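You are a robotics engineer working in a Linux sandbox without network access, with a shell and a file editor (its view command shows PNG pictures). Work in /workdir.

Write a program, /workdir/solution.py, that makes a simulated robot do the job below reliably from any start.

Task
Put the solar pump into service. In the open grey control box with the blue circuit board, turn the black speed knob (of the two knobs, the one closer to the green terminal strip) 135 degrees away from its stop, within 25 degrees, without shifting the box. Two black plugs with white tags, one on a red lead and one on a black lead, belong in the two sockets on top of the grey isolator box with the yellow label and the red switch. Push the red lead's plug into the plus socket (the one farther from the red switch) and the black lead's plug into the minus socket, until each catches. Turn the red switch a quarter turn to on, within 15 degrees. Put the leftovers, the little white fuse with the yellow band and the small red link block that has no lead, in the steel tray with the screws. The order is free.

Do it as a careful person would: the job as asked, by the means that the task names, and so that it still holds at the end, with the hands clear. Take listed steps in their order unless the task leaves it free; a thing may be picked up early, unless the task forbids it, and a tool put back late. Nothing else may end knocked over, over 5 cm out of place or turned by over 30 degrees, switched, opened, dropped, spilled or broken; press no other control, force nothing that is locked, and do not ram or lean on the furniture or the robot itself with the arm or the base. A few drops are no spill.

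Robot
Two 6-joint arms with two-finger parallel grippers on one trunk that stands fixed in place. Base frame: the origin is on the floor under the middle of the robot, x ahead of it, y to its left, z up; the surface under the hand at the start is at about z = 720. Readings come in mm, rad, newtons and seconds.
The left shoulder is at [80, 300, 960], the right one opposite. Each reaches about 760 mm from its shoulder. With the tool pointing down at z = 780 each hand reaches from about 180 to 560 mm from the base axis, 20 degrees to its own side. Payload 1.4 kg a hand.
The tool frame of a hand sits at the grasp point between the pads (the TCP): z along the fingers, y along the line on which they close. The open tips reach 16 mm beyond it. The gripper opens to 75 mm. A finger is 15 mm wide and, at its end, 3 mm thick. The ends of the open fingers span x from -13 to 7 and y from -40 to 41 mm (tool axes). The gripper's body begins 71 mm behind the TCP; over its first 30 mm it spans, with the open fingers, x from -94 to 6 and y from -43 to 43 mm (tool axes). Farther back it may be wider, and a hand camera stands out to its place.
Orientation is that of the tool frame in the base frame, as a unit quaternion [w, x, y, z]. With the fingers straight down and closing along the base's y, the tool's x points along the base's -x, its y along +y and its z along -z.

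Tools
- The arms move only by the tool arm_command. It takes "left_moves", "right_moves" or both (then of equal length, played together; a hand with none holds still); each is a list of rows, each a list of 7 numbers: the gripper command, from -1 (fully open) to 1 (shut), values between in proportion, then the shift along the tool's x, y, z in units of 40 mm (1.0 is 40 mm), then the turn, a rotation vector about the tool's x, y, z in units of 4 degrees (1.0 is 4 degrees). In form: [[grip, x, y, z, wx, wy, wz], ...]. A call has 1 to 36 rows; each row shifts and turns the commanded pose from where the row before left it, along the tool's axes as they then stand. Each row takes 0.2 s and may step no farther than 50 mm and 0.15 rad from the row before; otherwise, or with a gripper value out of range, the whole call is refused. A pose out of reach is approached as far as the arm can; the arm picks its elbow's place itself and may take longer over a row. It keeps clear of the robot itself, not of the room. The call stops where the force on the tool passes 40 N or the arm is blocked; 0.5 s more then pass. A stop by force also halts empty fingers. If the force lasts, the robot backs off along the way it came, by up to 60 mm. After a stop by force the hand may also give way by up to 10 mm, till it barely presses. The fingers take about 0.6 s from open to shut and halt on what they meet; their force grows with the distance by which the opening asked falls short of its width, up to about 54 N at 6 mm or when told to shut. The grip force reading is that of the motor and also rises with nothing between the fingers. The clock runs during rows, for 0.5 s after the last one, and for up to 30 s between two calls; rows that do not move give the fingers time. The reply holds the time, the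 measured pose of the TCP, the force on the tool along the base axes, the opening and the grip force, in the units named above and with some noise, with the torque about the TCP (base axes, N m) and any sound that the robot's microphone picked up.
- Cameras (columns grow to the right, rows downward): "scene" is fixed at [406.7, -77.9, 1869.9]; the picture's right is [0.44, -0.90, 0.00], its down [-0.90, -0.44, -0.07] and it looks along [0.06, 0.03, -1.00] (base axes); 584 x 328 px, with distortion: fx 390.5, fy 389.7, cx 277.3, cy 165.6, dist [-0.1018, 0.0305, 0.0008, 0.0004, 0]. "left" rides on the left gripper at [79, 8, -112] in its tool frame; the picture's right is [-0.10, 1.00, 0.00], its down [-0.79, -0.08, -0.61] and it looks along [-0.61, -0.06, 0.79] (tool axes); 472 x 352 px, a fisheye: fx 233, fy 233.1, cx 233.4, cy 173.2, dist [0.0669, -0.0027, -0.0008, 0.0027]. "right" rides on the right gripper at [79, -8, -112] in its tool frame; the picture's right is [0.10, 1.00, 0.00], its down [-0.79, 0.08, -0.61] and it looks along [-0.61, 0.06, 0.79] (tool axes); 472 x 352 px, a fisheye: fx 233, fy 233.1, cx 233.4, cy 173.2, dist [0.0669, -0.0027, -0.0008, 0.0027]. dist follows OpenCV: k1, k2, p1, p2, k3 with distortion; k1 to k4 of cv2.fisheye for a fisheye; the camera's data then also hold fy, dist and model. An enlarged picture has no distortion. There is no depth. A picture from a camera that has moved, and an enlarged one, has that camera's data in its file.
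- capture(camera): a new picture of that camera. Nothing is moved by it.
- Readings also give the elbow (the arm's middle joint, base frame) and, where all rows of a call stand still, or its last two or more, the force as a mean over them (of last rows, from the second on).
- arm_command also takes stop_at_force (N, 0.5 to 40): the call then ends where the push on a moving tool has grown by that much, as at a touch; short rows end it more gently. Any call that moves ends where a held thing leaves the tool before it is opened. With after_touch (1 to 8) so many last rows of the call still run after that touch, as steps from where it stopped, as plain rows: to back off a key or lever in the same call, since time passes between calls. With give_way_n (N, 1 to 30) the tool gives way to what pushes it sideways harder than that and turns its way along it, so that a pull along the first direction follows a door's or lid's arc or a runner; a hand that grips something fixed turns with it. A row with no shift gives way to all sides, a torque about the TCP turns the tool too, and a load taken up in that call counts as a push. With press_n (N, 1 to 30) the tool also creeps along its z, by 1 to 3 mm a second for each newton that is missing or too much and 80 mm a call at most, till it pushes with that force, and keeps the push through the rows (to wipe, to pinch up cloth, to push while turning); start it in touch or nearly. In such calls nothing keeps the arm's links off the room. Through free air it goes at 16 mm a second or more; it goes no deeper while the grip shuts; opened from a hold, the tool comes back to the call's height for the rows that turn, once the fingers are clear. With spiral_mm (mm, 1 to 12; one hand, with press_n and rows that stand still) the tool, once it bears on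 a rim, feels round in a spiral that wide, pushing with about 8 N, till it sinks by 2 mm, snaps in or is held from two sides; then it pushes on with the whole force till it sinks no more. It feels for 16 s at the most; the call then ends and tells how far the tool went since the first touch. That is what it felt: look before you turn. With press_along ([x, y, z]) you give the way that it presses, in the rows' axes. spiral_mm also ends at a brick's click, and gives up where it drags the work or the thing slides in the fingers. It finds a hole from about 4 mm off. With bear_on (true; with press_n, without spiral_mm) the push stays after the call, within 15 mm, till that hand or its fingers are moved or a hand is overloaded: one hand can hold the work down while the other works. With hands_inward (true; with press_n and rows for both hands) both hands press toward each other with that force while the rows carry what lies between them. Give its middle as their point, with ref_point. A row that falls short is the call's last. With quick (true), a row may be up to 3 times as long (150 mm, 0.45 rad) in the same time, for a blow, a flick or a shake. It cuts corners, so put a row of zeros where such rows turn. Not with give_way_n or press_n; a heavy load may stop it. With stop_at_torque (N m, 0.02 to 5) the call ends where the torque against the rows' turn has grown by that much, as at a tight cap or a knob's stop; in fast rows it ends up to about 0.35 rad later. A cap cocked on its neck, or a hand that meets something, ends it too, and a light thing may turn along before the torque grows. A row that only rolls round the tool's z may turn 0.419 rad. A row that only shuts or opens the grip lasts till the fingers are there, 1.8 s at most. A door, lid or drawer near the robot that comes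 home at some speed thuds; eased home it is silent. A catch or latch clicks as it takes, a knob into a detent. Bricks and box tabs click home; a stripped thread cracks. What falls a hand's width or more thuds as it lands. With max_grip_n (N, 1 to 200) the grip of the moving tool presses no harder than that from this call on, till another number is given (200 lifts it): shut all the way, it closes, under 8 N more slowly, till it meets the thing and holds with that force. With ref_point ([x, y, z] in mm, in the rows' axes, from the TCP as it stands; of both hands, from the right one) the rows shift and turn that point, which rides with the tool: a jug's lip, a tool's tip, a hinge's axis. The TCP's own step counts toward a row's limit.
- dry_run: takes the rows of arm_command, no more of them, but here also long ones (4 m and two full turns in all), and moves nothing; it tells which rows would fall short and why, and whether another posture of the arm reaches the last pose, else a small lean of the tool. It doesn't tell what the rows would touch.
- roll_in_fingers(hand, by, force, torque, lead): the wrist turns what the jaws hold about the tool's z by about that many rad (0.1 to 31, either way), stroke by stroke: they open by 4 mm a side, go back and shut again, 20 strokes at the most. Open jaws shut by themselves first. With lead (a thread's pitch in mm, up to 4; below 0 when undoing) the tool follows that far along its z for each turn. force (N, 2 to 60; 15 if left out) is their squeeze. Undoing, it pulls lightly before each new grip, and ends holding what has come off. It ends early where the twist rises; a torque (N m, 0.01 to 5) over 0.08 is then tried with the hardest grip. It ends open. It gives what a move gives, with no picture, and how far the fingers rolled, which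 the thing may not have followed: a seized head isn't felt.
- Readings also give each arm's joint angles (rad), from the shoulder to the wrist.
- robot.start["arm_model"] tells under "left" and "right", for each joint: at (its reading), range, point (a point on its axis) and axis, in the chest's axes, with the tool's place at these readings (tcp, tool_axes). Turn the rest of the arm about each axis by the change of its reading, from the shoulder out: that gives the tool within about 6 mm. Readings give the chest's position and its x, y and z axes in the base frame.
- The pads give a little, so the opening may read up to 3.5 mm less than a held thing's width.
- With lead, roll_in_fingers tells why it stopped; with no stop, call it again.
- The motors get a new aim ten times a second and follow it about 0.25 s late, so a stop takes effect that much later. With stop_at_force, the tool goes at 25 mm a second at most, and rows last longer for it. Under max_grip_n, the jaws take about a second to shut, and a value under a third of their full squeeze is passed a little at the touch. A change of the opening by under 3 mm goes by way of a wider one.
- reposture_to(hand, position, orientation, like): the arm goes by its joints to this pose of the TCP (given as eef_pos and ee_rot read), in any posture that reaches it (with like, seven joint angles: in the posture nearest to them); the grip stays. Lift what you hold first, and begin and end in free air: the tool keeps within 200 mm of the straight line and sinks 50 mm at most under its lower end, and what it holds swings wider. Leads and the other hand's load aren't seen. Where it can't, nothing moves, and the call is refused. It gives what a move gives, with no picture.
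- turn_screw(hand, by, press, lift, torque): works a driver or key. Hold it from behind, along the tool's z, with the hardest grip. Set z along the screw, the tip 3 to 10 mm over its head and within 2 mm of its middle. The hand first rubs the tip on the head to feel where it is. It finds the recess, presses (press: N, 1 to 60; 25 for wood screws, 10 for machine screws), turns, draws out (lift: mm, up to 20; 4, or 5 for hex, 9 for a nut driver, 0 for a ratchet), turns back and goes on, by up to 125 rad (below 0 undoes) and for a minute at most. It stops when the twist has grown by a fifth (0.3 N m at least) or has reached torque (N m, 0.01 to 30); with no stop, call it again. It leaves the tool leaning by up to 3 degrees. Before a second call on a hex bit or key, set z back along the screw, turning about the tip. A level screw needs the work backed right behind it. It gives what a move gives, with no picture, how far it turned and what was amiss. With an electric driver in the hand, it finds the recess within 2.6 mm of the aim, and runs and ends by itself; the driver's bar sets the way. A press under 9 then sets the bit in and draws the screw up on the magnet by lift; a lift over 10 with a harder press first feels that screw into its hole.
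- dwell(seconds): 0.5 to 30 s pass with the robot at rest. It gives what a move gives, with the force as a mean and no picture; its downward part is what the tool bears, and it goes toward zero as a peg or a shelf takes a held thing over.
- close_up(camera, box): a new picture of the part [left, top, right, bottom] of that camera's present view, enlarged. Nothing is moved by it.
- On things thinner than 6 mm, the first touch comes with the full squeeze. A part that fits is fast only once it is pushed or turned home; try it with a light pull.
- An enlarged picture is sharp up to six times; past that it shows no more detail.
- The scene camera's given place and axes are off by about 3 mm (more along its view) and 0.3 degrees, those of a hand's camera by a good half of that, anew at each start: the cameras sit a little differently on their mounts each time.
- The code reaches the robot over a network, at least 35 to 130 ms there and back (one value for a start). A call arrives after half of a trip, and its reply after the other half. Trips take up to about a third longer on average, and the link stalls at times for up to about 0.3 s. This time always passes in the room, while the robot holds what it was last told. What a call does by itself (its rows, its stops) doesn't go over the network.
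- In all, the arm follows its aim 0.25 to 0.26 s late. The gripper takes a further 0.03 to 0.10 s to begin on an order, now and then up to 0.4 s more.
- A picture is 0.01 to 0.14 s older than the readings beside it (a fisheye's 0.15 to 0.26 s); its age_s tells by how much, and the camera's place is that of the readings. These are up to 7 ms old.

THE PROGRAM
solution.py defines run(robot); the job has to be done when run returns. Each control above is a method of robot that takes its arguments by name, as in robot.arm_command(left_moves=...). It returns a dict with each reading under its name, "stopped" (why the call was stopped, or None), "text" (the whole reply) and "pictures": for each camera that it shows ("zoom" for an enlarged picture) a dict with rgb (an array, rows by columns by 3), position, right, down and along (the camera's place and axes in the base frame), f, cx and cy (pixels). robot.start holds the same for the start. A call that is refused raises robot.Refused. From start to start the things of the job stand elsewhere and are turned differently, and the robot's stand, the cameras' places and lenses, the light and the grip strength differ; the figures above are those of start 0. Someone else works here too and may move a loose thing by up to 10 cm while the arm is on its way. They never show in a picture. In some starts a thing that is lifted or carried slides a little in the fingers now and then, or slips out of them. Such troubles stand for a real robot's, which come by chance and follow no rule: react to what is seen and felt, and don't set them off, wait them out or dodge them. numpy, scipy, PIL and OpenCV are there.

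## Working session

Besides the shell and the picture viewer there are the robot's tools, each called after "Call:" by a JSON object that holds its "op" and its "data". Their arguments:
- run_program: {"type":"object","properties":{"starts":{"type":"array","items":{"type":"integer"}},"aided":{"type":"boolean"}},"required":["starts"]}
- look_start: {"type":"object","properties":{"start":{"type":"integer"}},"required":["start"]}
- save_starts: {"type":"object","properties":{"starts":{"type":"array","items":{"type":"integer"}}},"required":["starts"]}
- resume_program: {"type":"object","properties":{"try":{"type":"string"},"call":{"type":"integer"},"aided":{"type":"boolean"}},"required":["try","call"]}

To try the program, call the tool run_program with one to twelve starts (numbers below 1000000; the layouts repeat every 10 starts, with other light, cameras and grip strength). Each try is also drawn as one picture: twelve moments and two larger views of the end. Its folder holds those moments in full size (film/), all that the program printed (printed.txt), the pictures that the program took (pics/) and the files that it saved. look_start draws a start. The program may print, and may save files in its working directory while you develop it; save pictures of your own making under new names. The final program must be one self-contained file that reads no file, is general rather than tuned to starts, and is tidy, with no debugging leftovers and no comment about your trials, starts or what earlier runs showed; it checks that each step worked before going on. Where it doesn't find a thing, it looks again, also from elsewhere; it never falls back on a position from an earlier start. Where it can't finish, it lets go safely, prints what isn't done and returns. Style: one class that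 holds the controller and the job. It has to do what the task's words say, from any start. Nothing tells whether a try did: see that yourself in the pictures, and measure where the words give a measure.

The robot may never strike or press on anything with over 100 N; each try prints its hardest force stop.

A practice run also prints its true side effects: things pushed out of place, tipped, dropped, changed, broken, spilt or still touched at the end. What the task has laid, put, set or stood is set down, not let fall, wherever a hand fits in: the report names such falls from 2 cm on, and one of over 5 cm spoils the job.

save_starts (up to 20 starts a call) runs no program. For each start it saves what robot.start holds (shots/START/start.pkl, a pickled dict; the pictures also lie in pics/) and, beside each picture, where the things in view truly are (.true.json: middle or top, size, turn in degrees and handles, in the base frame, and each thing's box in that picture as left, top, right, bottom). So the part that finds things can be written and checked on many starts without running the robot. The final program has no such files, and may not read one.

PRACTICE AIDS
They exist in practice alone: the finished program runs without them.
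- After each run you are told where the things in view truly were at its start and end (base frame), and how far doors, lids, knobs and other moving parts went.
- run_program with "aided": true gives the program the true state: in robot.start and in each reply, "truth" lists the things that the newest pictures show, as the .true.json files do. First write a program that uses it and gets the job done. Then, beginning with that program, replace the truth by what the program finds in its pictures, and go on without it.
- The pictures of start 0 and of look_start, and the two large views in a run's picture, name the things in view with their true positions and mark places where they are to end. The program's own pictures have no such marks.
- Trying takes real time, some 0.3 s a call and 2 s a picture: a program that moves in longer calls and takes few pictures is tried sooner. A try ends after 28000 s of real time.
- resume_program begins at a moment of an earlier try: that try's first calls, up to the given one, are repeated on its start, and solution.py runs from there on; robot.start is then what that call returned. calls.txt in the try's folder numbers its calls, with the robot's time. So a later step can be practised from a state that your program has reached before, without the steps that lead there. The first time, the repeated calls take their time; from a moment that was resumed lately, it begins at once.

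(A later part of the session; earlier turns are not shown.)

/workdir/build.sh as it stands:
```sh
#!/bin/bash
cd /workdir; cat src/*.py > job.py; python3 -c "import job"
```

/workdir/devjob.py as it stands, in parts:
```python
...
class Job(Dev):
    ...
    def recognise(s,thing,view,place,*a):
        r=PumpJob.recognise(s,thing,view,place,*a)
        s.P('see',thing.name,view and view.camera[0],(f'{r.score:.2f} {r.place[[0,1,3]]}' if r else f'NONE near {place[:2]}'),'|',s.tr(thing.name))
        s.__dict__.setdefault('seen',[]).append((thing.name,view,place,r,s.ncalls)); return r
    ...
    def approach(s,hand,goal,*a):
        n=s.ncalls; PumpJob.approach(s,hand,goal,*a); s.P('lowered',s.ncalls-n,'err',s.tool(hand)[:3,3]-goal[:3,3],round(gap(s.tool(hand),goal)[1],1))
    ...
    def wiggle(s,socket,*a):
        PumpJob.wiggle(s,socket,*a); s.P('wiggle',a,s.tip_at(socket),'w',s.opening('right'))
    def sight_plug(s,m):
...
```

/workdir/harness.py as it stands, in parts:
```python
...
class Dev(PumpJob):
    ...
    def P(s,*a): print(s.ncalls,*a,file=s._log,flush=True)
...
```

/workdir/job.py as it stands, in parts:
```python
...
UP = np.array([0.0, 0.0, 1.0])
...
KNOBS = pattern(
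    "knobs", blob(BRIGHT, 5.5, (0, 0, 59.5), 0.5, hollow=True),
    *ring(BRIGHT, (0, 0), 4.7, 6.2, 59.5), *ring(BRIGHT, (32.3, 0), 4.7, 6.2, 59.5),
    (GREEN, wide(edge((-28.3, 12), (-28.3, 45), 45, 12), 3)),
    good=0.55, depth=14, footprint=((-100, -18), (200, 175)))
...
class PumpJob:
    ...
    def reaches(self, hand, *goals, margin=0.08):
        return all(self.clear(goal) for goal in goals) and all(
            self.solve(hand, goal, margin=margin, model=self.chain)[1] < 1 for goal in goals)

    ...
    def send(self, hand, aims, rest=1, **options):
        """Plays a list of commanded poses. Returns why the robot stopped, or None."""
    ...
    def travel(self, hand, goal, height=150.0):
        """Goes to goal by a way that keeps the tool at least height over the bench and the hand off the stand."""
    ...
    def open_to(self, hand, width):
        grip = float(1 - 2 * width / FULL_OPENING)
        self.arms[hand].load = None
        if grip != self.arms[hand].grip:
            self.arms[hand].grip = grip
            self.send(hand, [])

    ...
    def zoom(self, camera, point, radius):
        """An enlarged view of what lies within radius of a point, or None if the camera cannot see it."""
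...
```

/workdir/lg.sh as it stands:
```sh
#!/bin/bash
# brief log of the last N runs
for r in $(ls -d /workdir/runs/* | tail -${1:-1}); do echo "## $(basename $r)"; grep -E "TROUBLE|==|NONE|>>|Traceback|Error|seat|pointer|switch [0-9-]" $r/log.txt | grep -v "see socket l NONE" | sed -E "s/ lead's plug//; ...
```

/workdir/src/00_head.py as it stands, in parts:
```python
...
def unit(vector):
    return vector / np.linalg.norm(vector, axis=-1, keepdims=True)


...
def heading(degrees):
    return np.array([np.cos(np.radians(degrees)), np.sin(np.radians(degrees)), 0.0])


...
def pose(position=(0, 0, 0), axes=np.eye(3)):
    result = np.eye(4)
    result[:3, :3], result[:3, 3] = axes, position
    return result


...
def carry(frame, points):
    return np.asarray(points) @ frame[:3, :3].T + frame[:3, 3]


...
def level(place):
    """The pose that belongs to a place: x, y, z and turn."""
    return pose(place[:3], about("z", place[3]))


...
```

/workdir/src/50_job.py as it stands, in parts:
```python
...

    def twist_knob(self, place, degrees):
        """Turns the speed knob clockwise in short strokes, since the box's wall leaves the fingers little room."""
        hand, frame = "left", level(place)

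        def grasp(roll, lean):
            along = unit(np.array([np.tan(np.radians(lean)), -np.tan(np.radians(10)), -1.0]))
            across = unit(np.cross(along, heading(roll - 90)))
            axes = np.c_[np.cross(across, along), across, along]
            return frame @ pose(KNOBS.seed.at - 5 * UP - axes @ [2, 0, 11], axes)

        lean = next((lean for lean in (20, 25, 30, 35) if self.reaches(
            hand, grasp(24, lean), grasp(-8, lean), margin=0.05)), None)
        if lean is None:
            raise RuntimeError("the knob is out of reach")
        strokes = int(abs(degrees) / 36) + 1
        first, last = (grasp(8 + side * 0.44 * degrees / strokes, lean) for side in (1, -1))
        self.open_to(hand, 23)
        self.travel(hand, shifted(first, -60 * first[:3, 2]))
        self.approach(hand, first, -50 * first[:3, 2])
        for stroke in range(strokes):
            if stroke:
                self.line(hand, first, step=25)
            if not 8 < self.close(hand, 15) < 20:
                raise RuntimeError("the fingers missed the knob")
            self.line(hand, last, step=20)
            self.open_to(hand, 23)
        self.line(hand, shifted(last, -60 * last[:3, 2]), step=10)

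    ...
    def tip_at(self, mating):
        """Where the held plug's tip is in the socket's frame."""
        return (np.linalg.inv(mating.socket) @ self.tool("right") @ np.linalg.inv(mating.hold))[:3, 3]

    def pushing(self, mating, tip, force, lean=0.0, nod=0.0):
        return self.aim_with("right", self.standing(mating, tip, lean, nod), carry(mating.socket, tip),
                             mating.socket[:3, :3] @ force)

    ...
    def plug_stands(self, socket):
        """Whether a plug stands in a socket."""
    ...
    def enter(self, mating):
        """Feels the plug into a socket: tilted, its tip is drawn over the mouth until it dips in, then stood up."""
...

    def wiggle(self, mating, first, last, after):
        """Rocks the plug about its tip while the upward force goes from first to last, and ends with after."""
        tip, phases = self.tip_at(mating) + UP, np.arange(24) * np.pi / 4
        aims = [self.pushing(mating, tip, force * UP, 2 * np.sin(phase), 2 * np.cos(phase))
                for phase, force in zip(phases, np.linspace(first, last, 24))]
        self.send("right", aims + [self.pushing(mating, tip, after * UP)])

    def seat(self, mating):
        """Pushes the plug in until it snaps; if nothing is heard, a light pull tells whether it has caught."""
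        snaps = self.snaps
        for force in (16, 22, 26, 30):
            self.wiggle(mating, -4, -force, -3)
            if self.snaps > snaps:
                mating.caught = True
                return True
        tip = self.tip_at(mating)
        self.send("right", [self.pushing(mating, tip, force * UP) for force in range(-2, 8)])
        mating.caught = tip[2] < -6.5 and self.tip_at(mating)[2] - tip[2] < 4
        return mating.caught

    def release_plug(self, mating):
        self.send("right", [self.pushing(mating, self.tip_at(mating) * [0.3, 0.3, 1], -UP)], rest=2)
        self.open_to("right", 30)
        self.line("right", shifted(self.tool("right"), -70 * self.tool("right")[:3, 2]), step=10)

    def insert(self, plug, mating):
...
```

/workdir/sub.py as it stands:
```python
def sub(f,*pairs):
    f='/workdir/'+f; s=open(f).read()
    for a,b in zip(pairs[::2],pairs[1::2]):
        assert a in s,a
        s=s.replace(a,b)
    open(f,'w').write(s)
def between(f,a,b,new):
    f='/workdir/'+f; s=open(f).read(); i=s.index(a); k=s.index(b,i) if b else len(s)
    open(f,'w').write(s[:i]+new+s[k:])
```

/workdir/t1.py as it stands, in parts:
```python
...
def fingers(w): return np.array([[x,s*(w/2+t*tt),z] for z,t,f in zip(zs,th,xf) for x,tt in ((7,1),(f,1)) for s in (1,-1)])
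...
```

Call:
{"op": "run_program", "data": {"starts": [15,17,18,19,13,32], "aided": true}}

```text
start 15: the program ran to its end; ended at 1006 s after 444 calls; force stops 0; side effects: none; picture: runs/032_start15/film.png
truly, at the start (base frame, mm): speed knob middle [642.0, 239.0, 773.0], turned to 0.0 degrees (shut 0.0, open 270.0); plus array plug middle [469.0, -21.0, 729.0], turned 0.0 degrees; array isolator box middle [730.0, -230.0, 780.0], turned -90.0 degrees; minus array plug middle [501.0, 220.0, 729.0], turned 171.0 degrees; isolator switch middle [715.0, -278.0, 794.0], turned to 0.0 degrees (shut 0.0, open 90.0); yellow-banded suspect fuse middle [205.0, 90.0, 725.0], turned -58.0 degrees; screw tray middle [197.0, -188.0, 728.0], turned 177.0 degrees; tank sensor link middle [264.0, -30.0, 727.0], turned -90.0 degrees; knurled cover screw middle [195.0, -152.0, 728.0], turned -134.0 degrees; knurled cover screw middle [194.0, -175.0, 728.0], turned -134.0 degrees; knurled cover screw middle [193.0, -198.0, 728.0], turned -134.0 degrees; knurled cover screw middle [192.0, -221.0, 728.0], turned -134.0 degrees; sensor gland nut middle [539.0, 276.0, 767.0], turned to 0.0 degrees (shut 0.0, open 180.0); pump gland nut middle [542.0, 307.0, 767.0], turned to 0.0 degrees (shut 0.0, open 180.0); solar gland nut middle [552.0, 342.0, 767.0], turned to 0.0 degrees (shut 0.0, open 180.0); battery gland nut middle [559.0, 366.0, 767.0], turned to 0.0 degrees (shut 0.0, open 180.0)
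truly, at the end (base frame, mm): speed knob middle [639.0, 239.0, 773.0], turned to 137.8 degrees (shut 0.0, open 270.0); plus array plug middle [687.0, -149.0, 830.0], turned 107.0 degrees; array isolator box middle [730.0, -230.0, 780.0], turned -90.0 degrees; minus array plug middle [685.0, -194.0, 830.0], turned 102.0 degrees; isolator switch middle [716.0, -279.0, 794.0], turned to 89.3 degrees (shut 0.0, open 90.0); yellow-banded suspect fuse middle [221.0, -213.0, 729.0], turned -92.0 degrees; screw tray middle [197.0, -188.0, 728.0], turned 177.0 degrees; tank sensor link middle [220.0, -176.0, 731.0], turned 178.0 degrees; knurled cover screw middle [192.0, -221.0, 728.0], turned -134.0 degrees; knurled cover screw middle [193.0, -198.0, 728.0], turned -134.0 degrees; knurled cover screw middle [194.0, -175.0, 728.0], turned -134.0 degrees; knurled cover screw middle [195.0, -152.0, 728.0], turned -134.0 degrees; tank test switch middle [223.0, -154.0, 727.0], turned to -20.0 degrees (shut -20.0, open 20.0); mode switch middle [554.0, 387.0, 778.0], turned to 0.0 degrees (shut -25.0, open 25.0)
truly, parts that move: speed knob turns from 0 (shut) to 270 (open) degrees: 0 at the start, 0 to 137.9 on the way, 137.8 at the end; isolator switch turns from 0 (shut) to 90 (open) degrees: 0 at the start, 0 to 90 on the way, 89.3 at the end; sensor gland nut turns from 0 (shut) to 180 (open) degrees: 0 at the start, 0 to 0 on the way, 0 at the end; pump gland nut turns from 0 (shut) to 180 (open) degrees: 0 at the start, 0 to 0 on the way, 0 at the end; solar gland nut turns from 0 (shut) to 180 (open) degrees: 0 at the start, 0 to 0 on the way, 0 at the end; battery gland nut turns from 0 (shut) to 180 (open) degrees: 0 at the start, 0 to 0 on the way, 0 at the end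; mode switch turns from -25 (shut) to 25 (open) degrees: 0 at the start, 0 to 0 on the way, 0 at the end; TANK terminal screw turns from 0 (shut) to 360 (open) degrees: 0 at the start, 0 to 0 on the way, 0 at the end

start 17: the program ran to its end; ended at 892 s after 378 calls; force stops 0; side effects: none; picture: runs/032_start17/film.png
truly, at the start (base frame, mm): plus array plug middle [419.0, 29.0, 729.0], turned 0.0 degrees; array isolator box middle [680.0, -180.0, 780.0], turned -90.0 degrees; minus array plug middle [451.0, 270.0, 729.0], turned 171.0 degrees; isolator switch middle [665.0, -228.0, 794.0], turned to 0.0 degrees (shut 0.0, open 90.0); yellow-banded suspect fuse middle [413.0, 108.0, 725.0], turned -20.0 degrees; screw tray middle [203.0, -207.0, 728.0], turned -95.0 degrees; tank sensor link middle [214.0, 20.0, 727.0], turned -90.0 degrees; knurled cover screw middle [236.0, -214.0, 728.0], turned -47.0 degrees; knurled cover screw middle [213.0, -212.0, 728.0], turned -47.0 degrees; knurled cover screw middle [190.0, -209.0, 728.0], turned -47.0 degrees; knurled cover screw middle [167.0, -207.0, 728.0], turned -47.0 degrees; solar gland nut middle [502.0, 392.0, 767.0], turned to 0.0 degrees (shut 0.0, open 180.0); battery gland nut middle [509.0, 416.0, 767.0], turned to 0.0 degrees (shut 0.0, open 180.0); pump gland nut middle [492.0, 357.0, 767.0], turned to 0.0 degrees (shut 0.0, open 180.0); P+ fork lug middle [475.0, -105.0, 724.0], turned 114.0 degrees; black array lead middle [417.0, 632.0, 723.0]
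truly, at the end (base frame, mm): plus array plug middle [635.0, -101.0, 831.0], turned 114.0 degrees; array isolator box middle [680.0, -180.0, 780.0], turned -90.0 degrees; minus array plug middle [632.0, -146.0, 830.0], turned 108.0 degrees; isolator switch middle [666.0, -229.0, 794.0], turned to 89.6 degrees (shut 0.0, open 90.0); yellow-banded suspect fuse middle [235.0, -181.0, 729.0], turned 174.0 degrees; screw tray middle [203.0, -207.0, 728.0], turned -95.0 degrees; tank sensor link middle [192.0, -236.0, 734.0], turned -82.0 degrees; knurled cover screw middle [216.0, -212.0, 729.0], turned 175.0 degrees; knurled cover screw middle [192.0, -209.0, 728.0], turned -146.0 degrees; knurled cover screw middle [236.0, -214.0, 728.0], turned -47.0 degrees; mode switch middle [505.0, 435.0, 778.0], turned to 0.0 degrees (shut -25.0, open 25.0); sealed battery No. 1 middle [480.0, -650.0, 770.0], turned -86.0 degrees; solar gland nut middle [502.0, 392.0, 767.0], turned to 0.0 degrees (shut 0.0, open 180.0); battery gland nut middle [509.0, 416.0, 767.0], turned to 0.0 degrees (shut 0.0, open 180.0); pump gland nut middle [492.0, 357.0, 767.0], turned to 0.0 degrees (shut 0.0, open 180.0); sensor gland nut middle [489.0, 326.0, 767.0], turned to 0.0 degrees (shut 0.0, open 180.0)
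truly, parts that move: isolator switch turns from 0 (shut) to 90 (open) degrees: 0 at the start, 0 to 89.6 on the way, 89.6 at the end; solar gland nut turns from 0 (shut) to 180 (open) degrees: 0 at the start, 0 to 0 on the way, 0 at the end; battery gland nut turns from 0 (shut) to 180 (open) degrees: 0 at the start, 0 to 0 on the way, 0 at the end; pump gland nut turns from 0 (shut) to 180 (open) degrees: 0 at the start, 0 to 0 on the way, 0 at the end; speed knob turns from 0 (shut) to 270 (open) degrees: 0 at the start, 0 to 141.8 on the way, 141.8 at the end; mode switch turns from -25 (shut) to 25 (open) degrees: 0 at the start, 0 to 0 on the way, 0 at the end; sensor gland nut turns from 0 (shut) to 180 (open) degrees: 0 at the start, 0 to 0 on the way, 0 at the end; TANK terminal screw turns from 0 (shut) to 360 (open) degrees: 0 at the start, 0 to 0 on the way, 0 at the end

start 18: the program ran to its end; ended at 912 s after 397 calls; force stops 0; side effects: none; picture: runs/032_start18/film.png
truly, at the start (base frame, mm): plus array plug middle [469.0, 29.0, 729.0], turned 0.0 degrees; array isolator box middle [730.0, -180.0, 780.0], turned -90.0 degrees; minus array plug middle [501.0, 270.0, 729.0], turned 171.0 degrees; isolator switch middle [715.0, -228.0, 794.0], turned to 0.0 degrees (shut 0.0, open 90.0); yellow-banded suspect fuse middle [359.0, 146.0, 725.0], turned -65.0 degrees; screw tray middle [243.0, -140.0, 728.0], turned -69.0 degrees; tank sensor link middle [264.0, 20.0, 727.0], turned -90.0 degrees; red array lead middle [490.0, -243.0, 723.0]; knurled cover screw middle [275.0, -131.0, 728.0], turned -21.0 degrees; knurled cover screw middle [254.0, -140.0, 728.0], turned -21.0 degrees; knurled cover screw middle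 [232.0, -148.0, 728.0], turned -21.0 degrees; knurled cover screw middle [211.0, -156.0, 728.0], turned -21.0 degrees; terminal screwdriver middle [597.0, -137.0, 732.0], turned 2.0 degrees; P+ fork lug middle [525.0, -105.0, 724.0], turned 114.0 degrees; black test probe middle [692.0, -399.0, 726.0], turned -90.0 degrees; black test lead middle [705.0, -346.0, 727.0]
truly, at the end (base frame, mm): plus array plug middle [688.0, -99.0, 829.0], turned 110.0 degrees; array isolator box middle [730.0, -180.0, 780.0], turned -90.0 degrees; minus array plug middle [686.0, -144.0, 830.0], turned 108.0 degrees; isolator switch middle [716.0, -229.0, 794.0], turned to 90.0 degrees (shut 0.0, open 90.0); yellow-banded suspect fuse middle [256.0, -106.0, 729.0], turned 21.0 degrees; screw tray middle [243.0, -140.0, 728.0], turned -69.0 degrees; tank sensor link middle [214.0, -128.0, 732.0], turned -68.0 degrees; knurled cover screw middle [211.0, -156.0, 728.0], turned -20.0 degrees; mode switch middle [554.0, 436.0, 778.0], turned to 0.0 degrees (shut -25.0, open 25.0); knurled cover screw middle [232.0, -149.0, 728.0], turned 3.0 degrees; solar gland nut middle [551.0, 393.0, 767.0], turned to 0.0 degrees (shut 0.0, open 180.0); knurled cover screw middle [254.0, -141.0, 729.0], turned 19.0 degrees; battery gland nut middle [559.0, 416.0, 767.0], turned to 0.0 degrees (shut 0.0, open 180.0)
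truly, parts that move: isolator switch turns from 0 (shut) to 90 (open) degrees: 0 at the start, 0 to 90 on the way, 90 at the end; mode switch turns from -25 (shut) to 25 (open) degrees: 0 at the start, 0 to 0 on the way, 0 at the end; speed knob turns from 0 (shut) to 270 (open) degrees: 0 at the start, 0 to 136 on the way, 135.8 at the end; sensor gland nut turns from 0 (shut) to 180 (open) degrees: 0 at the start, 0 to 0 on the way, 0 at the end; pump gland nut turns from 0 (shut) to 180 (open) degrees: 0 at the start, 0 to 0 on the way, 0 at the end; solar gland nut turns from 0 (shut) to 180 (open) degrees: 0 at the start, 0 to 0 on the way, 0 at the end; battery gland nut turns from 0 (shut) to 180 (open) degrees: 0 at the start, 0 to 0 on the way, 0 at the end; tank test switch turns from -20 (shut) to 20 (open) degrees: -20 at the start, -20 to -20 on the way, -20 at the end

start 19: the program ran to its end; ended at 910 s after 383 calls; force stops 0; side effects: none; picture: runs/032_start19/film.png
truly, at the start (base frame, mm): plus array plug middle [419.0, 29.0, 729.0], turned 0.0 degrees; array isolator box middle [680.0, -180.0, 780.0], turned -90.0 degrees; minus array plug middle [451.0, 270.0, 729.0], turned 171.0 degrees; isolator switch middle [665.0, -228.0, 794.0], turned to 0.0 degrees (shut 0.0, open 90.0); yellow-banded suspect fuse middle [260.0, 66.0, 725.0], turned -19.0 degrees; screw tray middle [278.0, -160.0, 728.0], turned -160.0 degrees; tank sensor link middle [214.0, 20.0, 727.0], turned -90.0 degrees; knurled cover screw middle [263.0, -128.0, 728.0], turned -112.0 degrees; knurled cover screw middle [270.0, -149.0, 728.0], turned -112.0 degrees; knurled cover screw middle [278.0, -171.0, 728.0], turned -112.0 degrees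; knurled cover screw middle [286.0, -193.0, 728.0], turned -112.0 degrees; solar gland nut middle [502.0, 392.0, 767.0], turned to 0.0 degrees (shut 0.0, open 180.0); battery gland nut middle [509.0, 416.0, 767.0], turned to 0.0 degrees (shut 0.0, open 180.0); pump gland nut middle [492.0, 357.0, 767.0], turned to 0.0 degrees (shut 0.0, open 180.0); sensor gland nut middle [489.0, 326.0, 767.0], turned to 0.0 degrees (shut 0.0, open 180.0); black array lead middle [417.0, 632.0, 723.0]
truly, at the end (base frame, mm): plus array plug middle [636.0, -100.0, 830.0], turned 114.0 degrees; array isolator box middle [680.0, -180.0, 780.0], turned -90.0 degrees; minus array plug middle [630.0, -146.0, 830.0], turned 109.0 degrees; isolator switch middle [666.0, -229.0, 794.0], turned to 89.4 degrees (shut 0.0, open 90.0); yellow-banded suspect fuse middle [295.0, -124.0, 729.0], turned 109.0 degrees; screw tray middle [278.0, -160.0, 728.0], turned -160.0 degrees; tank sensor link middle [307.0, -175.0, 731.0], turned -161.0 degrees; mode switch middle [505.0, 435.0, 778.0], turned to 0.0 degrees (shut -25.0, open 25.0); P- fork lug middle [426.0, 350.0, 725.0], turned -157.0 degrees; sealed battery No. 1 middle [480.0, -650.0, 770.0], turned -86.0 degrees; solar gland nut middle [502.0, 392.0, 767.0], turned to 0.0 degrees (shut 0.0, open 180.0); battery gland nut middle [509.0, 416.0, 767.0], turned to 0.0 degrees (shut 0.0, open 180.0); knurled cover screw middle [286.0, -193.0, 728.0], turned -112.0 degrees; pump gland nut middle [492.0, 357.0, 767.0], turned to 0.0 degrees (shut 0.0, open 180.0); sensor gland nut middle [489.0, 326.0, 767.0], turned to 0.0 degrees (shut 0.0, open 180.0); knurled cover screw middle [278.0, -171.0, 728.0], turned -112.0 degrees
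truly, parts that move: isolator switch turns from 0 (shut) to 90 (open) degrees: 0 at the start, 0 to 89.4 on the way, 89.4 at the end; solar gland nut turns from 0 (shut) to 180 (open) degrees: 0 at the start, 0 to 0 on the way, 0 at the end; battery gland nut turns from 0 (shut) to 180 (open) degrees: 0 at the start, 0 to 0 on the way, 0 at the end; pump gland nut turns from 0 (shut) to 180 (open) degrees: 0 at the start, 0 to 0 on the way, 0 at the end; sensor gland nut turns from 0 (shut) to 180 (open) degrees: 0 at the start, 0 to 0 on the way, 0 at the end; speed knob turns from 0 (shut) to 270 (open) degrees: 0 at the start, 0 to 143.2 on the way, 143.1 at the end; mode switch turns from -25 (shut) to 25 (open) degrees: 0 at the start, 0 to 0 on the way, 0 at the end; TANK terminal screw turns from 0 (shut) to 360 (open) degrees: 0 at the start, 0 to 0 on the way, 0 at the end

start 13: the program ran to its end; ended at 863 s after 369 calls; force stops 0; side effects: none; picture: runs/032_start13/film.png
truly, at the start (base frame, mm): speed knob middle [592.0, 289.0, 773.0], turned to 0.0 degrees (shut 0.0, open 270.0); plus array plug middle [419.0, 29.0, 729.0], turned 0.0 degrees; array isolator box middle [680.0, -180.0, 780.0], turned -90.0 degrees; minus array plug middle [451.0, 270.0, 729.0], turned 171.0 degrees; isolator switch middle [665.0, -228.0, 794.0], turned to 0.0 degrees (shut 0.0, open 90.0); yellow-banded suspect fuse middle [270.0, 142.0, 725.0], turned -86.0 degrees; screw tray middle [306.0, -44.0, 728.0], turned -173.0 degrees; tank sensor link middle [214.0, 20.0, 727.0], turned -90.0 degrees; red array lead middle [440.0, -243.0, 723.0]; terminal screwdriver middle [547.0, -137.0, 732.0], turned 2.0 degrees; P+ fork lug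 middle [475.0, -105.0, 724.0], turned 114.0 degrees; knurled cover screw middle [307.0, -78.0, 728.0], turned -124.0 degrees; black test probe middle [642.0, -399.0, 726.0], turned -90.0 degrees; black test lead middle [655.0, -346.0, 727.0]; knurled cover screw middle [304.0, -55.0, 728.0], turned -124.0 degrees; red test probe middle [642.0, -442.0, 726.0], turned -90.0 degrees
truly, at the end (base frame, mm): plus array plug middle [638.0, -99.0, 830.0], turned 114.0 degrees; array isolator box middle [680.0, -180.0, 780.0], turned -90.0 degrees; minus array plug middle [638.0, -144.0, 829.0], turned 128.0 degrees; isolator switch middle [666.0, -229.0, 794.0], turned to 90.0 degrees (shut 0.0, open 90.0); yellow-banded suspect fuse middle [337.0, -64.0, 729.0], turned -83.0 degrees; screw tray middle [306.0, -43.0, 728.0], turned -173.0 degrees; tank sensor link middle [327.0, -28.0, 731.0], turned -173.0 degrees; mode switch middle [505.0, 436.0, 778.0], turned to 0.0 degrees (shut -25.0, open 25.0); solar gland nut middle [502.0, 392.0, 767.0], turned to 0.0 degrees (shut 0.0, open 180.0); battery gland nut middle [509.0, 416.0, 767.0], turned to 0.0 degrees (shut 0.0, open 180.0); pump gland nut middle [492.0, 358.0, 767.0], turned to 0.0 degrees (shut 0.0, open 180.0); sealed battery No. 1 middle [480.0, -650.0, 770.0], turned -86.0 degrees; sensor gland nut middle [489.0, 327.0, 767.0], turned to 0.0 degrees (shut 0.0, open 180.0)
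truly, parts that move: speed knob turns from 0 (shut) to 270 (open) degrees: 0 at the start, 0 to 142.9 on the way, 141.7 at the end; isolator switch turns from 0 (shut) to 90 (open) degrees: 0 at the start, 0 to 90 on the way, 90 at the end; solar gland nut turns from 0 (shut) to 180 (open) degrees: 0 at the start, 0 to 0 on the way, 0 at the end; battery gland nut turns from 0 (shut) to 180 (open) degrees: 0 at the start, 0 to 0 on the way, 0 at the end; pump gland nut turns from 0 (shut) to 180 (open) degrees: 0 at the start, 0 to 0 on the way, 0 at the end; sensor gland nut turns from 0 (shut) to 180 (open) degrees: 0 at the start, 0 to 0 on the way, 0 at the end; mode switch turns from -25 (shut) to 25 (open) degrees: 0 at the start, 0 to 0 on the way, 0 at the end; COM2 terminal screw turns from 0 (shut) to 360 (open) degrees: 0 at the start, 0 to 0 on the way, 0 at the end

start 32: the program ran to its end; ended at 1047 s after 427 calls; force stops 0; side effects: none; picture: runs/032_start32/film.png
truly, at the start (base frame, mm): plus array plug middle [419.0, 29.0, 729.0], turned 0.0 degrees; array isolator box middle [680.0, -180.0, 780.0], turned -90.0 degrees; minus array plug middle [451.0, 270.0, 729.0], turned 171.0 degrees; isolator switch middle [665.0, -228.0, 794.0], turned to 0.0 degrees (shut 0.0, open 90.0); yellow-banded suspect fuse middle [259.0, 70.0, 725.0], turned -1.0 degrees; screw tray middle [287.0, -137.0, 728.0], turned 147.0 degrees; tank sensor link middle [214.0, 20.0, 727.0], turned -90.0 degrees; knurled cover screw middle [278.0, -144.0, 728.0], turned -165.0 degrees; knurled cover screw middle [266.0, -163.0, 728.0], turned -165.0 degrees; knurled cover screw middle [291.0, -124.0, 728.0], turned -165.0 degrees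; knurled cover screw middle [304.0, -105.0, 728.0], turned -165.0 degrees; solar gland nut middle [502.0, 392.0, 767.0], turned to 0.0 degrees (shut 0.0, open 180.0); battery gland nut middle [509.0, 416.0, 767.0], turned to 0.0 degrees (shut 0.0, open 180.0); pump gland nut middle [492.0, 358.0, 767.0], turned to 0.0 degrees (shut 0.0, open 180.0); sensor gland nut middle [489.0, 326.0, 767.0], turned to 0.0 degrees (shut 0.0, open 180.0); black array lead middle [417.0, 632.0, 723.0]
truly, at the end (base frame, mm): plus array plug middle [639.0, -99.0, 829.0], turned 112.0 degrees; array isolator box middle [680.0, -180.0, 780.0], turned -90.0 degrees; minus array plug middle [637.0, -143.0, 829.0], turned 108.0 degrees; isolator switch middle [666.0, -229.0, 794.0], turned to 89.2 degrees (shut 0.0, open 90.0); yellow-banded suspect fuse middle [323.0, -128.0, 729.0], turned 57.0 degrees; screw tray middle [291.0, -140.0, 728.0], turned 146.0 degrees; tank sensor link middle [301.0, -162.0, 731.0], turned -29.0 degrees; mode switch middle [504.0, 436.0, 778.0], turned to 0.0 degrees (shut -25.0, open 25.0); sealed battery No. 1 middle [480.0, -650.0, 770.0], turned -86.0 degrees; solar gland nut middle [501.0, 393.0, 767.0], turned to 0.0 degrees (shut 0.0, open 180.0); battery gland nut middle [509.0, 416.0, 767.0], turned to 0.0 degrees (shut 0.0, open 180.0); pump gland nut middle [492.0, 358.0, 767.0], turned to 0.0 degrees (shut 0.0, open 180.0); sensor gland nut middle [489.0, 327.0, 767.0], turned to 0.0 degrees (shut 0.0, open 180.0); tank test switch middle [288.0, -181.0, 727.0], turned to -20.0 degrees (shut -20.0, open 20.0); knurled cover screw middle [269.0, -165.0, 728.0], turned -165.0 degrees
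truly, parts that move: isolator switch turns from 0 (shut) to 90 (open) degrees: 0 at the start, 0 to 89.2 on the way, 89.2 at the end; solar gland nut turns from 0 (shut) to 180 (open) degrees: 0 at the start, 0 to 0 on the way, 0 at the end; battery gland nut turns from 0 (shut) to 180 (open) degrees: 0 at the start, 0 to 0 on the way, 0 at the end; pump gland nut turns from 0 (shut) to 180 (open) degrees: 0 at the start, 0 to 0 on the way, 0 at the end; sensor gland nut turns from 0 (shut) to 180 (open) degrees: 0 at the start, 0 to 0 on the way, 0 at the end; speed knob turns from 0 (shut) to 270 (open) degrees: 0 at the start, 0 to 138.3 on the way, 137.3 at the end; mode switch turns from -25 (shut) to 25 (open) degrees: 0 at the start, 0 to 0 on the way, 0 at the end; TANK terminal screw turns from 0 (shut) to 360 (open) degrees: 0 at the start, 0 to 0 on the way, 0 at the end
```

```bash
cd /workdir; ./lg.sh 6 90
```

```text
## 032_start13
79 == calibrate  ok 264s t=107;82 pointer 156 None;110 pointer 22 None;110 == set_knob  ok 241s t=196;154 == clear_away fuse ok 255s t=334;196 == clear_away link block ok 132s t=419;246   heard: snap;246 seat True [-1.6 -2.9 -9. ];252 == plug_in red ok 362s t=585;320   heard: snap;320 seat True [-0.  -2.  -8.8];326 == plug_in black ok 389s t=777;334 switch 3;336   stops so far: 1 | stopped in row 13 (right hand): the arm was blocked; the commanded;354   heard: click;361 switch 89;361 == switch_on  ok 65s t=841;364 == plug_in red ok 7s t=849;367 == plug_in black ok 3s t=851;369 == park  ok 9s t=862;
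## 032_start15
78 == calibrate  ok 313s t=105;81 pointer 158 None;103   stopped in row 7 (left hand): the held thing left the tool; the commanded pose is no;112 pointer 133 None;142 pointer 22 None;142 == set_knob  ok 286s t=264;174 TROUBLE clear_away ('the tray has moved out of reach');237 == clear_away fuse ok 367s t=497;285 == clear_away link block ok 137s t=587;329   heard: snap;329 seat True [-3.7 -1.3 -7.7];335 == plug_in red ok 317s t=736;399   heard: snap;399 seat True [-3.3 -1.2 -7.6];405 == plug_in black ok 321s t=924;411 switch -2;428   heard: click;429   right hand out of reach, approached as far as the arm can: row 1 (row 1: the arm can;436 switch 92;436 == switch_on  ok 57s t=983;439 == plug_in red ok 7s t=991;442 == plug_in black ok 4s t=994;444 == park  ok 8s t=1006;
## 032_start17
78 == calibrate  ok 307s t=109;81 pointer 159 None;108 pointer 19 None;108 == set_knob  ok 226s t=198;156 == clear_away fuse ok 286s t=345;197 see link block r NONE near [ 192.  -232.1] | c=[192, -236, 734] y=-82 t=90;202 see link block r NONE near [ 192.  -232.1] | c=[192, -236, 734] y=-82 t=90;207 == clear_away link block ok 141s t=433;252   heard: snap | stops so far: 1 | stopped in row 26 (right hand): the arm was blocked;;252 seat True [-9.2  3.2 -8.2];259 == plug_in red ok 374s t=600;334   heard: snap;334 seat True [-8.8  0.6 -7.9];340 == plug_in black ok 405s t=812;346 switch 0;364   heard: click;370 switch 91;370 == switch_on  ok 59s t=870;373 == plug_in red ok 8s t=878;376 == plug_in black ok 4s t=880;378 == park  ok 9s t=892;
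## 032_start18
80 == calibrate  ok 281s t=107;83 pointer 158 None;113 pointer 45 None;129 pointer 24 None;129 == set_knob  ok 298s t=237;175 == clear_away fuse ok 257s t=378;215 == clear_away link block ok 139s t=466;270   heard: snap;270 seat True [-0.9  1.  -9.4];276 == plug_in red ok 385s t=633;346   heard: snap;346 seat True [-1.4  0.3 -9.5];352 == plug_in black ok 368s t=827;359 see isolator r NONE near [ 727. -223.] | c=[715, -228, 794] n=0;363 switch 0;381   heard: click;389 switch 91;389 == switch_on  ok 63s t=891;392 == plug_in red ok 7s t=898;395 == plug_in black ok 3s t=901;397 == park  ok 9s t=912;
## 032_start19
78 == calibrate  ok 285s t=108;81 pointer 156 None;111 pointer 24 None;111 == set_knob  ok 243s t=204;119 see fuse r NONE near [ 603.5 -112.7] | c=[260, 66, 725] y=-19 t=0;124 see fuse r NONE near [ 603.5 -112.7] | c=[260, 66, 725] y=-19 t=0;129 see fuse r NONE near [ 603.5 -112.7] | c=[260, 66, 725] y=-19 t=0;170 == clear_away fuse ok 319s t=371;214 == clear_away link block ok 144s t=459;264   heard: snap | stops so far: 1 | stopped in row 26 (right hand): the arm was blocked;;264 seat True [ -9.2   2.8 -10.4];271 == plug_in red ok 389s t=629;338   heard: snap | stops so far: 2 | stopped in row 26 (right hand): the arm was blocked;;338 seat True [-7.9  3.1 -7.8];345 == plug_in black ok 379s t=830;351 switch 1;368   heard: click;375 switch 90;375 == switch_on  ok 62s t=888;378 == plug_in red ok 7s t=896;381 == plug_in black ok 4s t=899;383 == park  ok 8s t=910;
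## 032_start32
78 == calibrate  ok 311s t=106;81 pointer 156 None;111 pointer 44 None;127 pointer 22 None;127 == set_knob  ok 244s t=239;172 == clear_away fuse ok 255s t=382;216 == clear_away link block ok 151s t=482;259   stops so far: 1 | stopped in row 23 (right hand): the arm was blocked; the commanded;261 seat False [10.8  3.7 59.7];285   heard: snap;285 seat True [-0.7 -0.8 -7.9];291 == plug_in red ok 593s t=706;360   stops so far: 2 | stopped in row 23 (right hand): the arm was blocked; the commanded;362 seat False [ 8.9  4.1 57.5];384   heard: snap;384 seat True [-0.5 -1.3 -7.7];390 == plug_in black ok 479s t=972;396 switch 2;412   heard: click;419 switch 91;419 == switch_on  ok 51s t=1025;422 == plug_in red ok 8s t=1033;425 == plug_in black ok 4s t=1036;427 == park  ok 11s t=1047;
```

View /workdir/runs/032_start17/film.png

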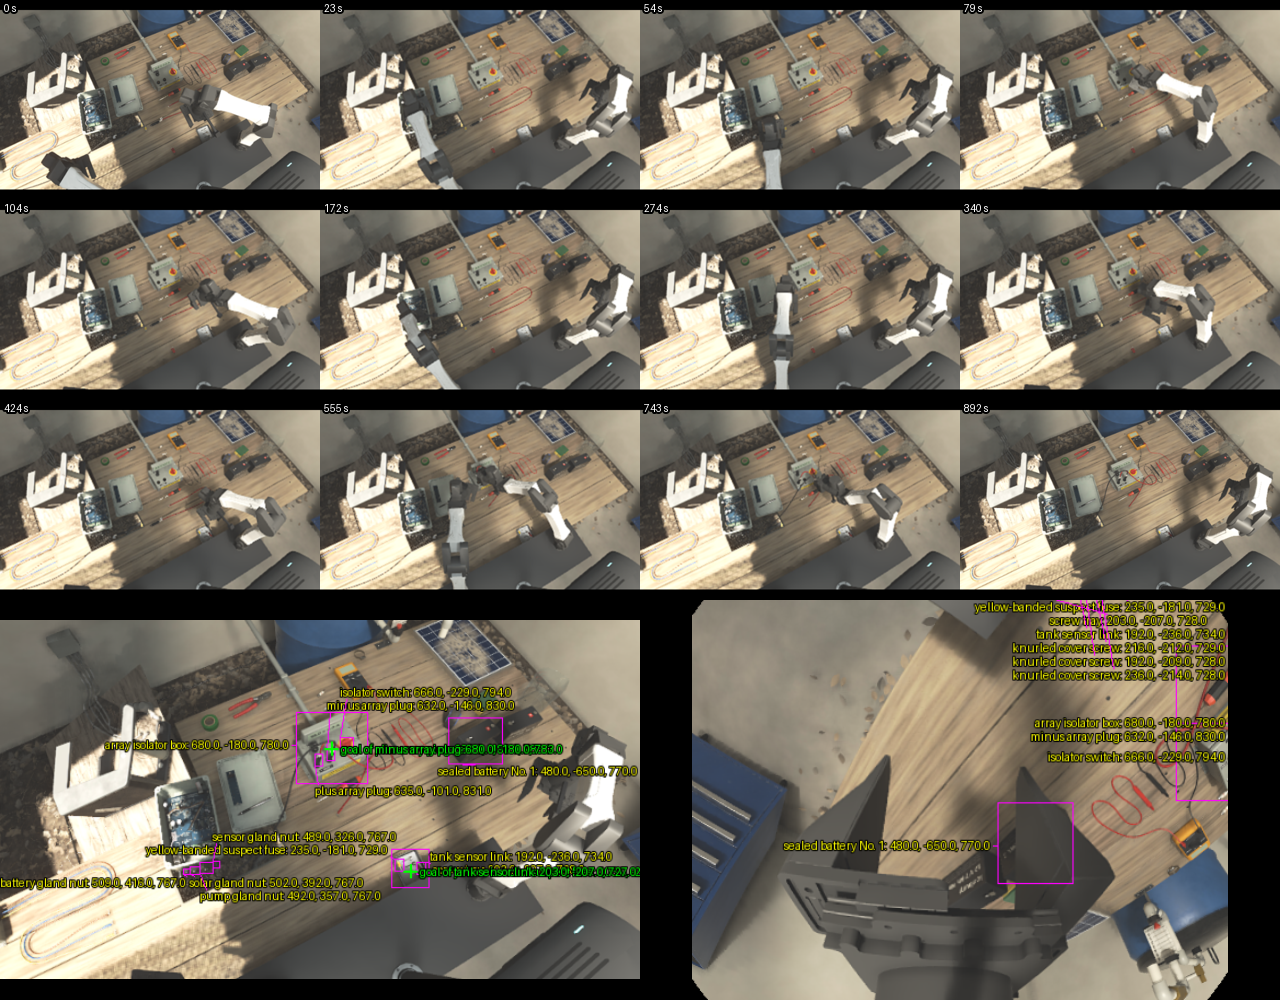

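```bash
cd /workdir; cp job.py good_v1.py; awk '$1>=79 && $1<=142' runs/032_start15/log.txt | cut -c1-200; echo; awk '$1>=245 && $1<=286' runs/032_start32/log.txt | grep -v "see socket\|side held" | cut -c1-360; echo;  awk '$1>=240 && $1<=259' runs/032_start17/log.txt | grep -v "see socket\|side held" | cut -c1-360
```

```text
81 see knobs l 0.83 [634.5 239.2 -10. ] | c=[642, 239, 773] n=0
81 pointer 158 None
89 lowered 5 err [-1.5  0.3 -1.5] 0.6
90 closed 15.4
94 closed 16.6
98 closed 17.7
102 closed 17.6
103   >> arm_command stopped in row 7 (left hand): the held thing left the tool; the commanded pose is now the measured one
112 see knobs l 0.83 [634.1 239.8 -12. ] | c=[640, 238, 773] n=26
112 pointer 133 None
121 lowered 6 err [-1.5 -0.3  0.8] 0.3
122 closed 14.9
126 closed 16.6
130 closed 16.7
134 closed 16.8
142 see knobs l 0.85 [632.8 239.8 -11. ] | c=[639, 239, 773] n=137.8
142 pointer 22 None
142 == set_knob  ok 286s t=264
142 saved c142

248 sight mouth [630.7 -96.8 791.8] tip [624.5 -96.9 837.6] d [-1.7  0.4 -0.5] ax [-4.5 -1.4]
255 wiggle (-6, -6, -3) [-0.2  0.3 -2.9] w 16.0
256 wiggle (-4, -16, -3) [-0.7  0.8 -3.8] w 16.0
257 wiggle (-4, -22, -3) [-10.2   0.1  -7.2] w 16.0
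258 wiggle (-4, -26, -3) [-18.2   0.7  -8.2] w 16.0
259   >> arm_command stops so far: 1 | stopped in row 23 (right hand): the arm was blocked; the commanded pose is now the measured one
259 wiggle (-4, -30, -3) [-20.4   5.7  -3.6] w 16.0
261 seat False [10.8  3.7 59.7]
262 wiggle (0, 3, 0) [13.2  3.6 63.3] w 16.0
268 sight mouth [633.  -96.7 791.4] tip [649.1 -89.9 843.7] d [19.2  7.4  3.2] ax [18.2  7.9]
273 sight mouth [631.  -94.8 791.6] tip [630.8 -98.1 844.5] d [-0.1 -1.3  2.4] ax [2.4 1.3]
282 wiggle (-6, -6, -3) [-0.5 -1.7 -3.5] w 16.0
283 wiggle (-4, -16, -3) [-0.6 -1.9 -4.4] w 16.0
284 wiggle (-4, -22, -3) [-0.4 -0.6 -5.3] w 16.0
285   >> arm_command heard: snap
285 wiggle (-4, -26, -3) [-0.7 -0.8 -7.9] w 16.0
285 seat True [-0.7 -0.8 -7.9]

240 sight mouth [ 641.5 -102.1  793.1] tip [641.2 -99.5 837.4] d [-1.9  0.9 -1.6] ax [-3.1 -1.1]
249 wiggle (-6, -6, -3) [-0.4  1.2 -2.8] w 15.8
250 wiggle (-4, -16, -3) [-1.7  0.8 -4.3] w 15.8
251 wiggle (-4, -22, -3) [-5.7  1.1 -5.9] w 15.8
252   >> arm_command heard: snap | stops so far: 1 | stopped in row 26 (right hand): the arm was blocked; the commanded pose is now the measured one
252 wiggle (-4, -26, -3) [-9.2  3.2 -8.2] w 15.8
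252 seat True [-9.2  3.2 -8.2]
259 side standing plug l 0.94
259 stands True [([631.0, -101.0, 830.0], 11), ([451.0, 270.0, 729.0], 90)]
259 == plug_in red lead's plug ok 374s t=600
259 saved c259
```

```bash
cd /workdir; for r in runs/026_* runs/029_* runs/032_*; do echo -n "${r: -2} "; grep -E "wiggle \(-|snap|seat " $r/log.txt | sed -E 's/.*snap.*/SNAP/; s/.*seat (True|False).*/|/; s/.*wiggle \(-?[0-9]+, -([0-9]+), -3\) \[ *([^ ]+) +([^ ]+) +([^ ]+) *\].*/\1:\2,\3/' | tr '\n' ' '; echo; done; for r in runs/026_* runs/029_* runs/032_*; do echo -n "${r: -2} "; awk '/pointer/{p=1} p&&/== set_knob/{exit} p' $r/log.txt | grep -E "pointer|closed|lowered" | sed -E 's/.*pointer (-?[0-9]+).*/<\1>/; s/.*closed //; s/.*err //; s/\] .*/]/; s/  +/ /g' | tr '\n' ' '; echo; done
```

```text
11 6:-0.1,1.1 14:-0.1,1.8 20:-5.7,1.1 SNAP 24:-8.6,2.4 | 6:0.9,-2.5 14:0.9,-0.3 SNAP 20:0.2,0. | 14:-1.9,2.7 20:-2.1,2.4 24:-4.7,3.4 28:-8.8,2.3 | 
12 6:1.9,1.5 14:2.5,1.9 20:1.7,1.7 SNAP 24:-3.5,1.6 | 6:4.7,-1.5 6:-0.7,3.1 14:-0.5,2.2 20:-3.3,3.7 SNAP 24:-3.8,2.4 | 
13 6:0.2,0.4 14:0.1,0.4 SNAP 20:-0.4,0.4 | 6:1.8,0.2 14:2.2,0.8 SNAP 20:2.4,1. | 14:-0.8,-0.4 20:-0.4,-0.4 24:-0.5,-0.4 28:-2.6,1.4 | 14:-1.1,0.2 20:-0.9,2. 24:-0.7,1.2 28:-1.1,1.8 | 
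14 6:1.5,-1.6 14:1.1,-1.5 20:-0.1,-1.4 SNAP 24:-6.5,-1.5 | 6:-0.8,-2.3 14:-0.6,-2.1 20:-1.7,-2.2 SNAP 24:-4.9,-2.3 | 
15 6:-0.9,0.5 6:-1.,0.8 16:-2.7,3. 22:-10.5,3.1 26:-17.4,2.7 30:-18.9,2.2 | 6:-0.6,-4. 16:-0.8,-4.1 22:-0.9,-4. SNAP 26:-1.3,-2.6 | 
16 
17 6:-0.7,0.3 16:-2.2,1.1 22:-5.8,1.2 SNAP 26:-9.5,1.3 | 6:1.3,-0.1 6:-0.6,-1.6 16:-2.2,0. 22:-4.7,0.5 SNAP 26:-6.3,0.2 | 
18 6:0.4,-0. 16:2.2,0.2 SNAP 22:-0.8,0.1 | 6:0.4,-0.1 16:0.6,0.7 SNAP 22:0.6,1.5 | 
19 6:0.6,-0.7 16:0.4,-1.6 22:-0.5,-2.1 SNAP 26:-5.,-2.1 | 
23 6:0.,0.2 16:0.1,-0. SNAP 22:-0.9,0.6 | 
13 6:-0.5,-2.1 16:-0.6,-2.7 SNAP 22:-1.6,-2.9 | 6:-0.2,-1.9 16:0.2,-2.4 SNAP 22:-0.,-2. | 
15 6:1.2,-1.2 16:1.7,-0.5 SNAP 22:-3.7,-1.3 | 6:-0.7,-0.4 16:-0.9,-1.1 SNAP 22:-3.3,-1.2 | 
17 6:-0.4,1.2 16:-1.7,0.8 22:-5.7,1.1 SNAP 26:-9.2,3.2 | 6:-0.4,0.9 16:-2.1,1.5 22:-5.5,0.8 SNAP 26:-8.8,0.6 | 
18 6:0.6,0.3 16:1.6,0.8 SNAP 22:-0.9,1. | 6:1.2,0.2 16:1.9,0.1 SNAP 22:-1.4,0.3 | 
19 6:0.3,0.7 16:-0.9,1. 22:-7.5,0.6 SNAP 26:-9.2,2.8 | 6:-0.8,1.1 16:-2.5,1.3 22:-5.7,0. SNAP 26:-7.9,3.1 | 
32 6:-0.2,0.3 16:-0.7,0.8 22:-10.2,0.1 26:-18.2,0.7 30:-20.4,5.7 | 6:-0.5,-1.7 16:-0.6,-1.9 22:-0.4,-0.6 SNAP 26:-0.7,-0.8 | 6:0.1,0.4 16:-1.6,0.4 22:-11.5,0.7 26:-18.4,0. 30:-23.1,5.4 | 6:-0.3,-1.1 16:-0.4,-1.5 22:-0.4,-1. SNAP 26:-0.5,-1.3 | 
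11 <162> [-1.8 -1.4 -3.8] 14.9 16.2 16.2 15.8 <42> [-3.4 -0.7 -1. ] 14.5 <28> 
12 <154> [-0.7 -0.6 1. ] 13.1 14.7 15.4 15.0 <62> [-1.9 -0.7 -1.7] 13.4 15.4 <26> 
13 <150> [-0.8 0.7 -1.2] 15.6 16.6 17.3 17.3 <28> [-1.3 1. 2. ] 15.6 <16> 
14 <158> [-1.6 -0.2 3.2] 15.3 17.8 18.1 17.6 <24> 
15 <159> [-1.2 -0.7 1.3] 14.5 15.5 15.8 16.4 <45> [-0.4 -0.4 -1.2] 15.0 <23> 
16 
17 <158> [ 0.2 -0.9 -0.4] 15.8 16.6 17.3 16.2 <20> 
18 <161> [-2.2 -1.2 1.7] 14.0 15.4 15.4 15.4 <45> [-0.2 -1. -0.7] 14.8 <24> 
19 <157> [-0.3 -0.6 -1.2] 14.4 15.1 14.9 15.1 <35> [-0.6 -0.3 0.3] 14.4 <23> 
23 <157> [-0.6 -1.5 1.1] 14.9 16.5 17.2 16.2 <12> 
13 <156> [-3. -0.2 -1. ] 15.1 16.3 16.3 16.3 <22> 
15 <158> [-1.5 0.3 -1.5] 15.4 16.6 17.7 17.6 <133> [-1.5 -0.3 0.8] 14.9 16.6 16.7 16.8 <22> 
17 <159> [-0.6 -0.8 1.8] 14.8 15.8 16.6 16.6 <19> 
18 <158> [-0.3 0.9 0.1] 16.0 17.6 17.4 16.2 <45> [-0.9 -0.2 2.4] 15.1 <24> 
19 <156> [ 0.4 -1.8 -0.4] 15.1 16.3 16.6 16.3 <24> 
32 <156> [0.9 1. 0.3] 14.8 16.3 16.3 16.3 <44> [ 0.1 -0.4 2.4] 14.4 <22> 
```

```bash
cd /workdir; python3 - <<'E'
from sub import *
between('src/50_job.py','    def wiggle(','        tip = self.tip_at(mating)\n        self.send("right", [self.pushing(mating, tip, force * UP) for','''    def wiggle(self, mating, first, last, after, along=UP):
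        """Rocks the plug about its tip while the upward force goes from first to last, and ends with after."""
        tip, phases = self.tip_at(mating) + UP, np.arange(24) * np.pi / 4
        aims = [self.pushing(mating, tip, force * along, 2 * np.sin(phase), 2 * np.cos(phase))
                for phase, force in zip(phases, np.linspace(first, last, 24))]
        self.send("right", aims + [self.pushing(mating, tip, after * along)])

    def seat(self, mating):
        """Pushes the plug in until it snaps, slanting the push against any way in which it tips in the fingers.
        If nothing is heard, a light pull tells whether it has caught."""
        snaps, entry = self.snaps, self.tip_at(mating)[:2]
        for force in (16, 20, 23, 26, 28, 30):
            slant = np.clip(0.04 * (self.tip_at(mating)[:2] - entry) - [0.08, 0], -0.3, 0.3)
            self.wiggle(mating, -4, -force, -3, np.r_[slant, 1])
            if self.snaps > snaps:
                mating.caught = True
                return True
''')
between('src/50_job.py','    def twist_knob(','        for stroke in range','''    def twist_knob(self, place, degrees):
        """Turns the speed knob clockwise in short strokes, since the box's wall leaves the fingers little room."""
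        def grasp(roll, lean):
            along = unit(np.array([np.tan(np.radians(lean)), -np.tan(np.radians(10)), -1.0]))
            across = unit(np.cross(along, heading(roll - 90)))
            axes = np.c_[np.cross(across, along), across, along]
            return level(place) @ pose(KNOBS.seed.at - 5 * UP - axes @ [2, 0, 11], axes)

        hand = "left"
        lean = next((lean for lean in (20, 25, 30, 35) if self.reaches(
            hand, grasp(24, lean), grasp(-8, lean), margin=0.05)), None)
        if lean is None:
            raise RuntimeError("the knob is out of reach")
        self.open_to(hand, 23)
        self.travel(hand, grasp(8, lean) @ pose([0, 0, -95]))
        glimpse = self.recognise(KNOBS, self.zoom(hand, carry(level(place), KNOBS.middle), 55), place, 10, 0.85)
        place = glimpse.place if glimpse else place
        strokes = int(abs(degrees) / 36) + 1
        first, last = (grasp(8 + side * 0.44 * degrees / strokes, lean) for side in (1, -1))
        self.approach(hand, first, -50 * first[:3, 2])
''')
sub('devjob.py',"s.P('wiggle',a,","s.P('wiggle',a[:3],np.round(a[3:],2).tolist(),")
E
./build.sh; ls runs/032_start32/*.pkl; sed -n '/def insert/,/def press_home/p' src/50_job.py | head -5; cat > solution.py <<'E'
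import sys; sys.path.insert(0,'/workdir')
from devjob import *
def run(robot):
    j=Job(robot,'/workdir/runs/032_start32/c291.pkl',248); m=j.matings['red']
    j.P(j.enter(m) and j.seat(m)); j.release_plug(m); j.plug_stands(m.socket)
E
grep -n "" runs/032_start32/calls.txt | sed -n 245,252p | cut -c1-150
```

```text
runs/032_start32/c127.pkl
runs/032_start32/c172.pkl
runs/032_start32/c216.pkl
runs/032_start32/c291.pkl
runs/032_start32/c390.pkl
runs/032_start32/c419.pkl
runs/032_start32/c422.pkl
runs/032_start32/c425.pkl
runs/032_start32/c78.pkl
    def insert(self, plug, mating):
        hand = "right"
        self.fetch_plug(plug)
        mating.hold, mating.caught = np.linalg.inv(PLUG_AXIS) @ self.arms[hand].hold, False
        self.travel(hand, self.standing(mating, (-90, 0, 52)), 110)
245:245 585.7 s dwell
246:246 585.8 s close_up
247:247 587.2 s dwell
248:248 587.3 s close_up
249:249 589.2 s arm_command
250:250 591.2 s arm_command
251:251 593.4 s arm_command
252:252 594.9 s arm_command
```

```bash
cd /workdir; cat > solution.py <<'E'
import sys; sys.path.insert(0,'/workdir')
from devjob import *
def run(robot):
    j=Job(robot,'/workdir/runs/032_start32/c291.pkl',248); m=j.trace[249]['more'][3]['red']
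    j.P(j.enter(m) and j.seat(m)); j.release_plug(m); j.plug_stands(m.socket)
E
```

```text
(no output)
```

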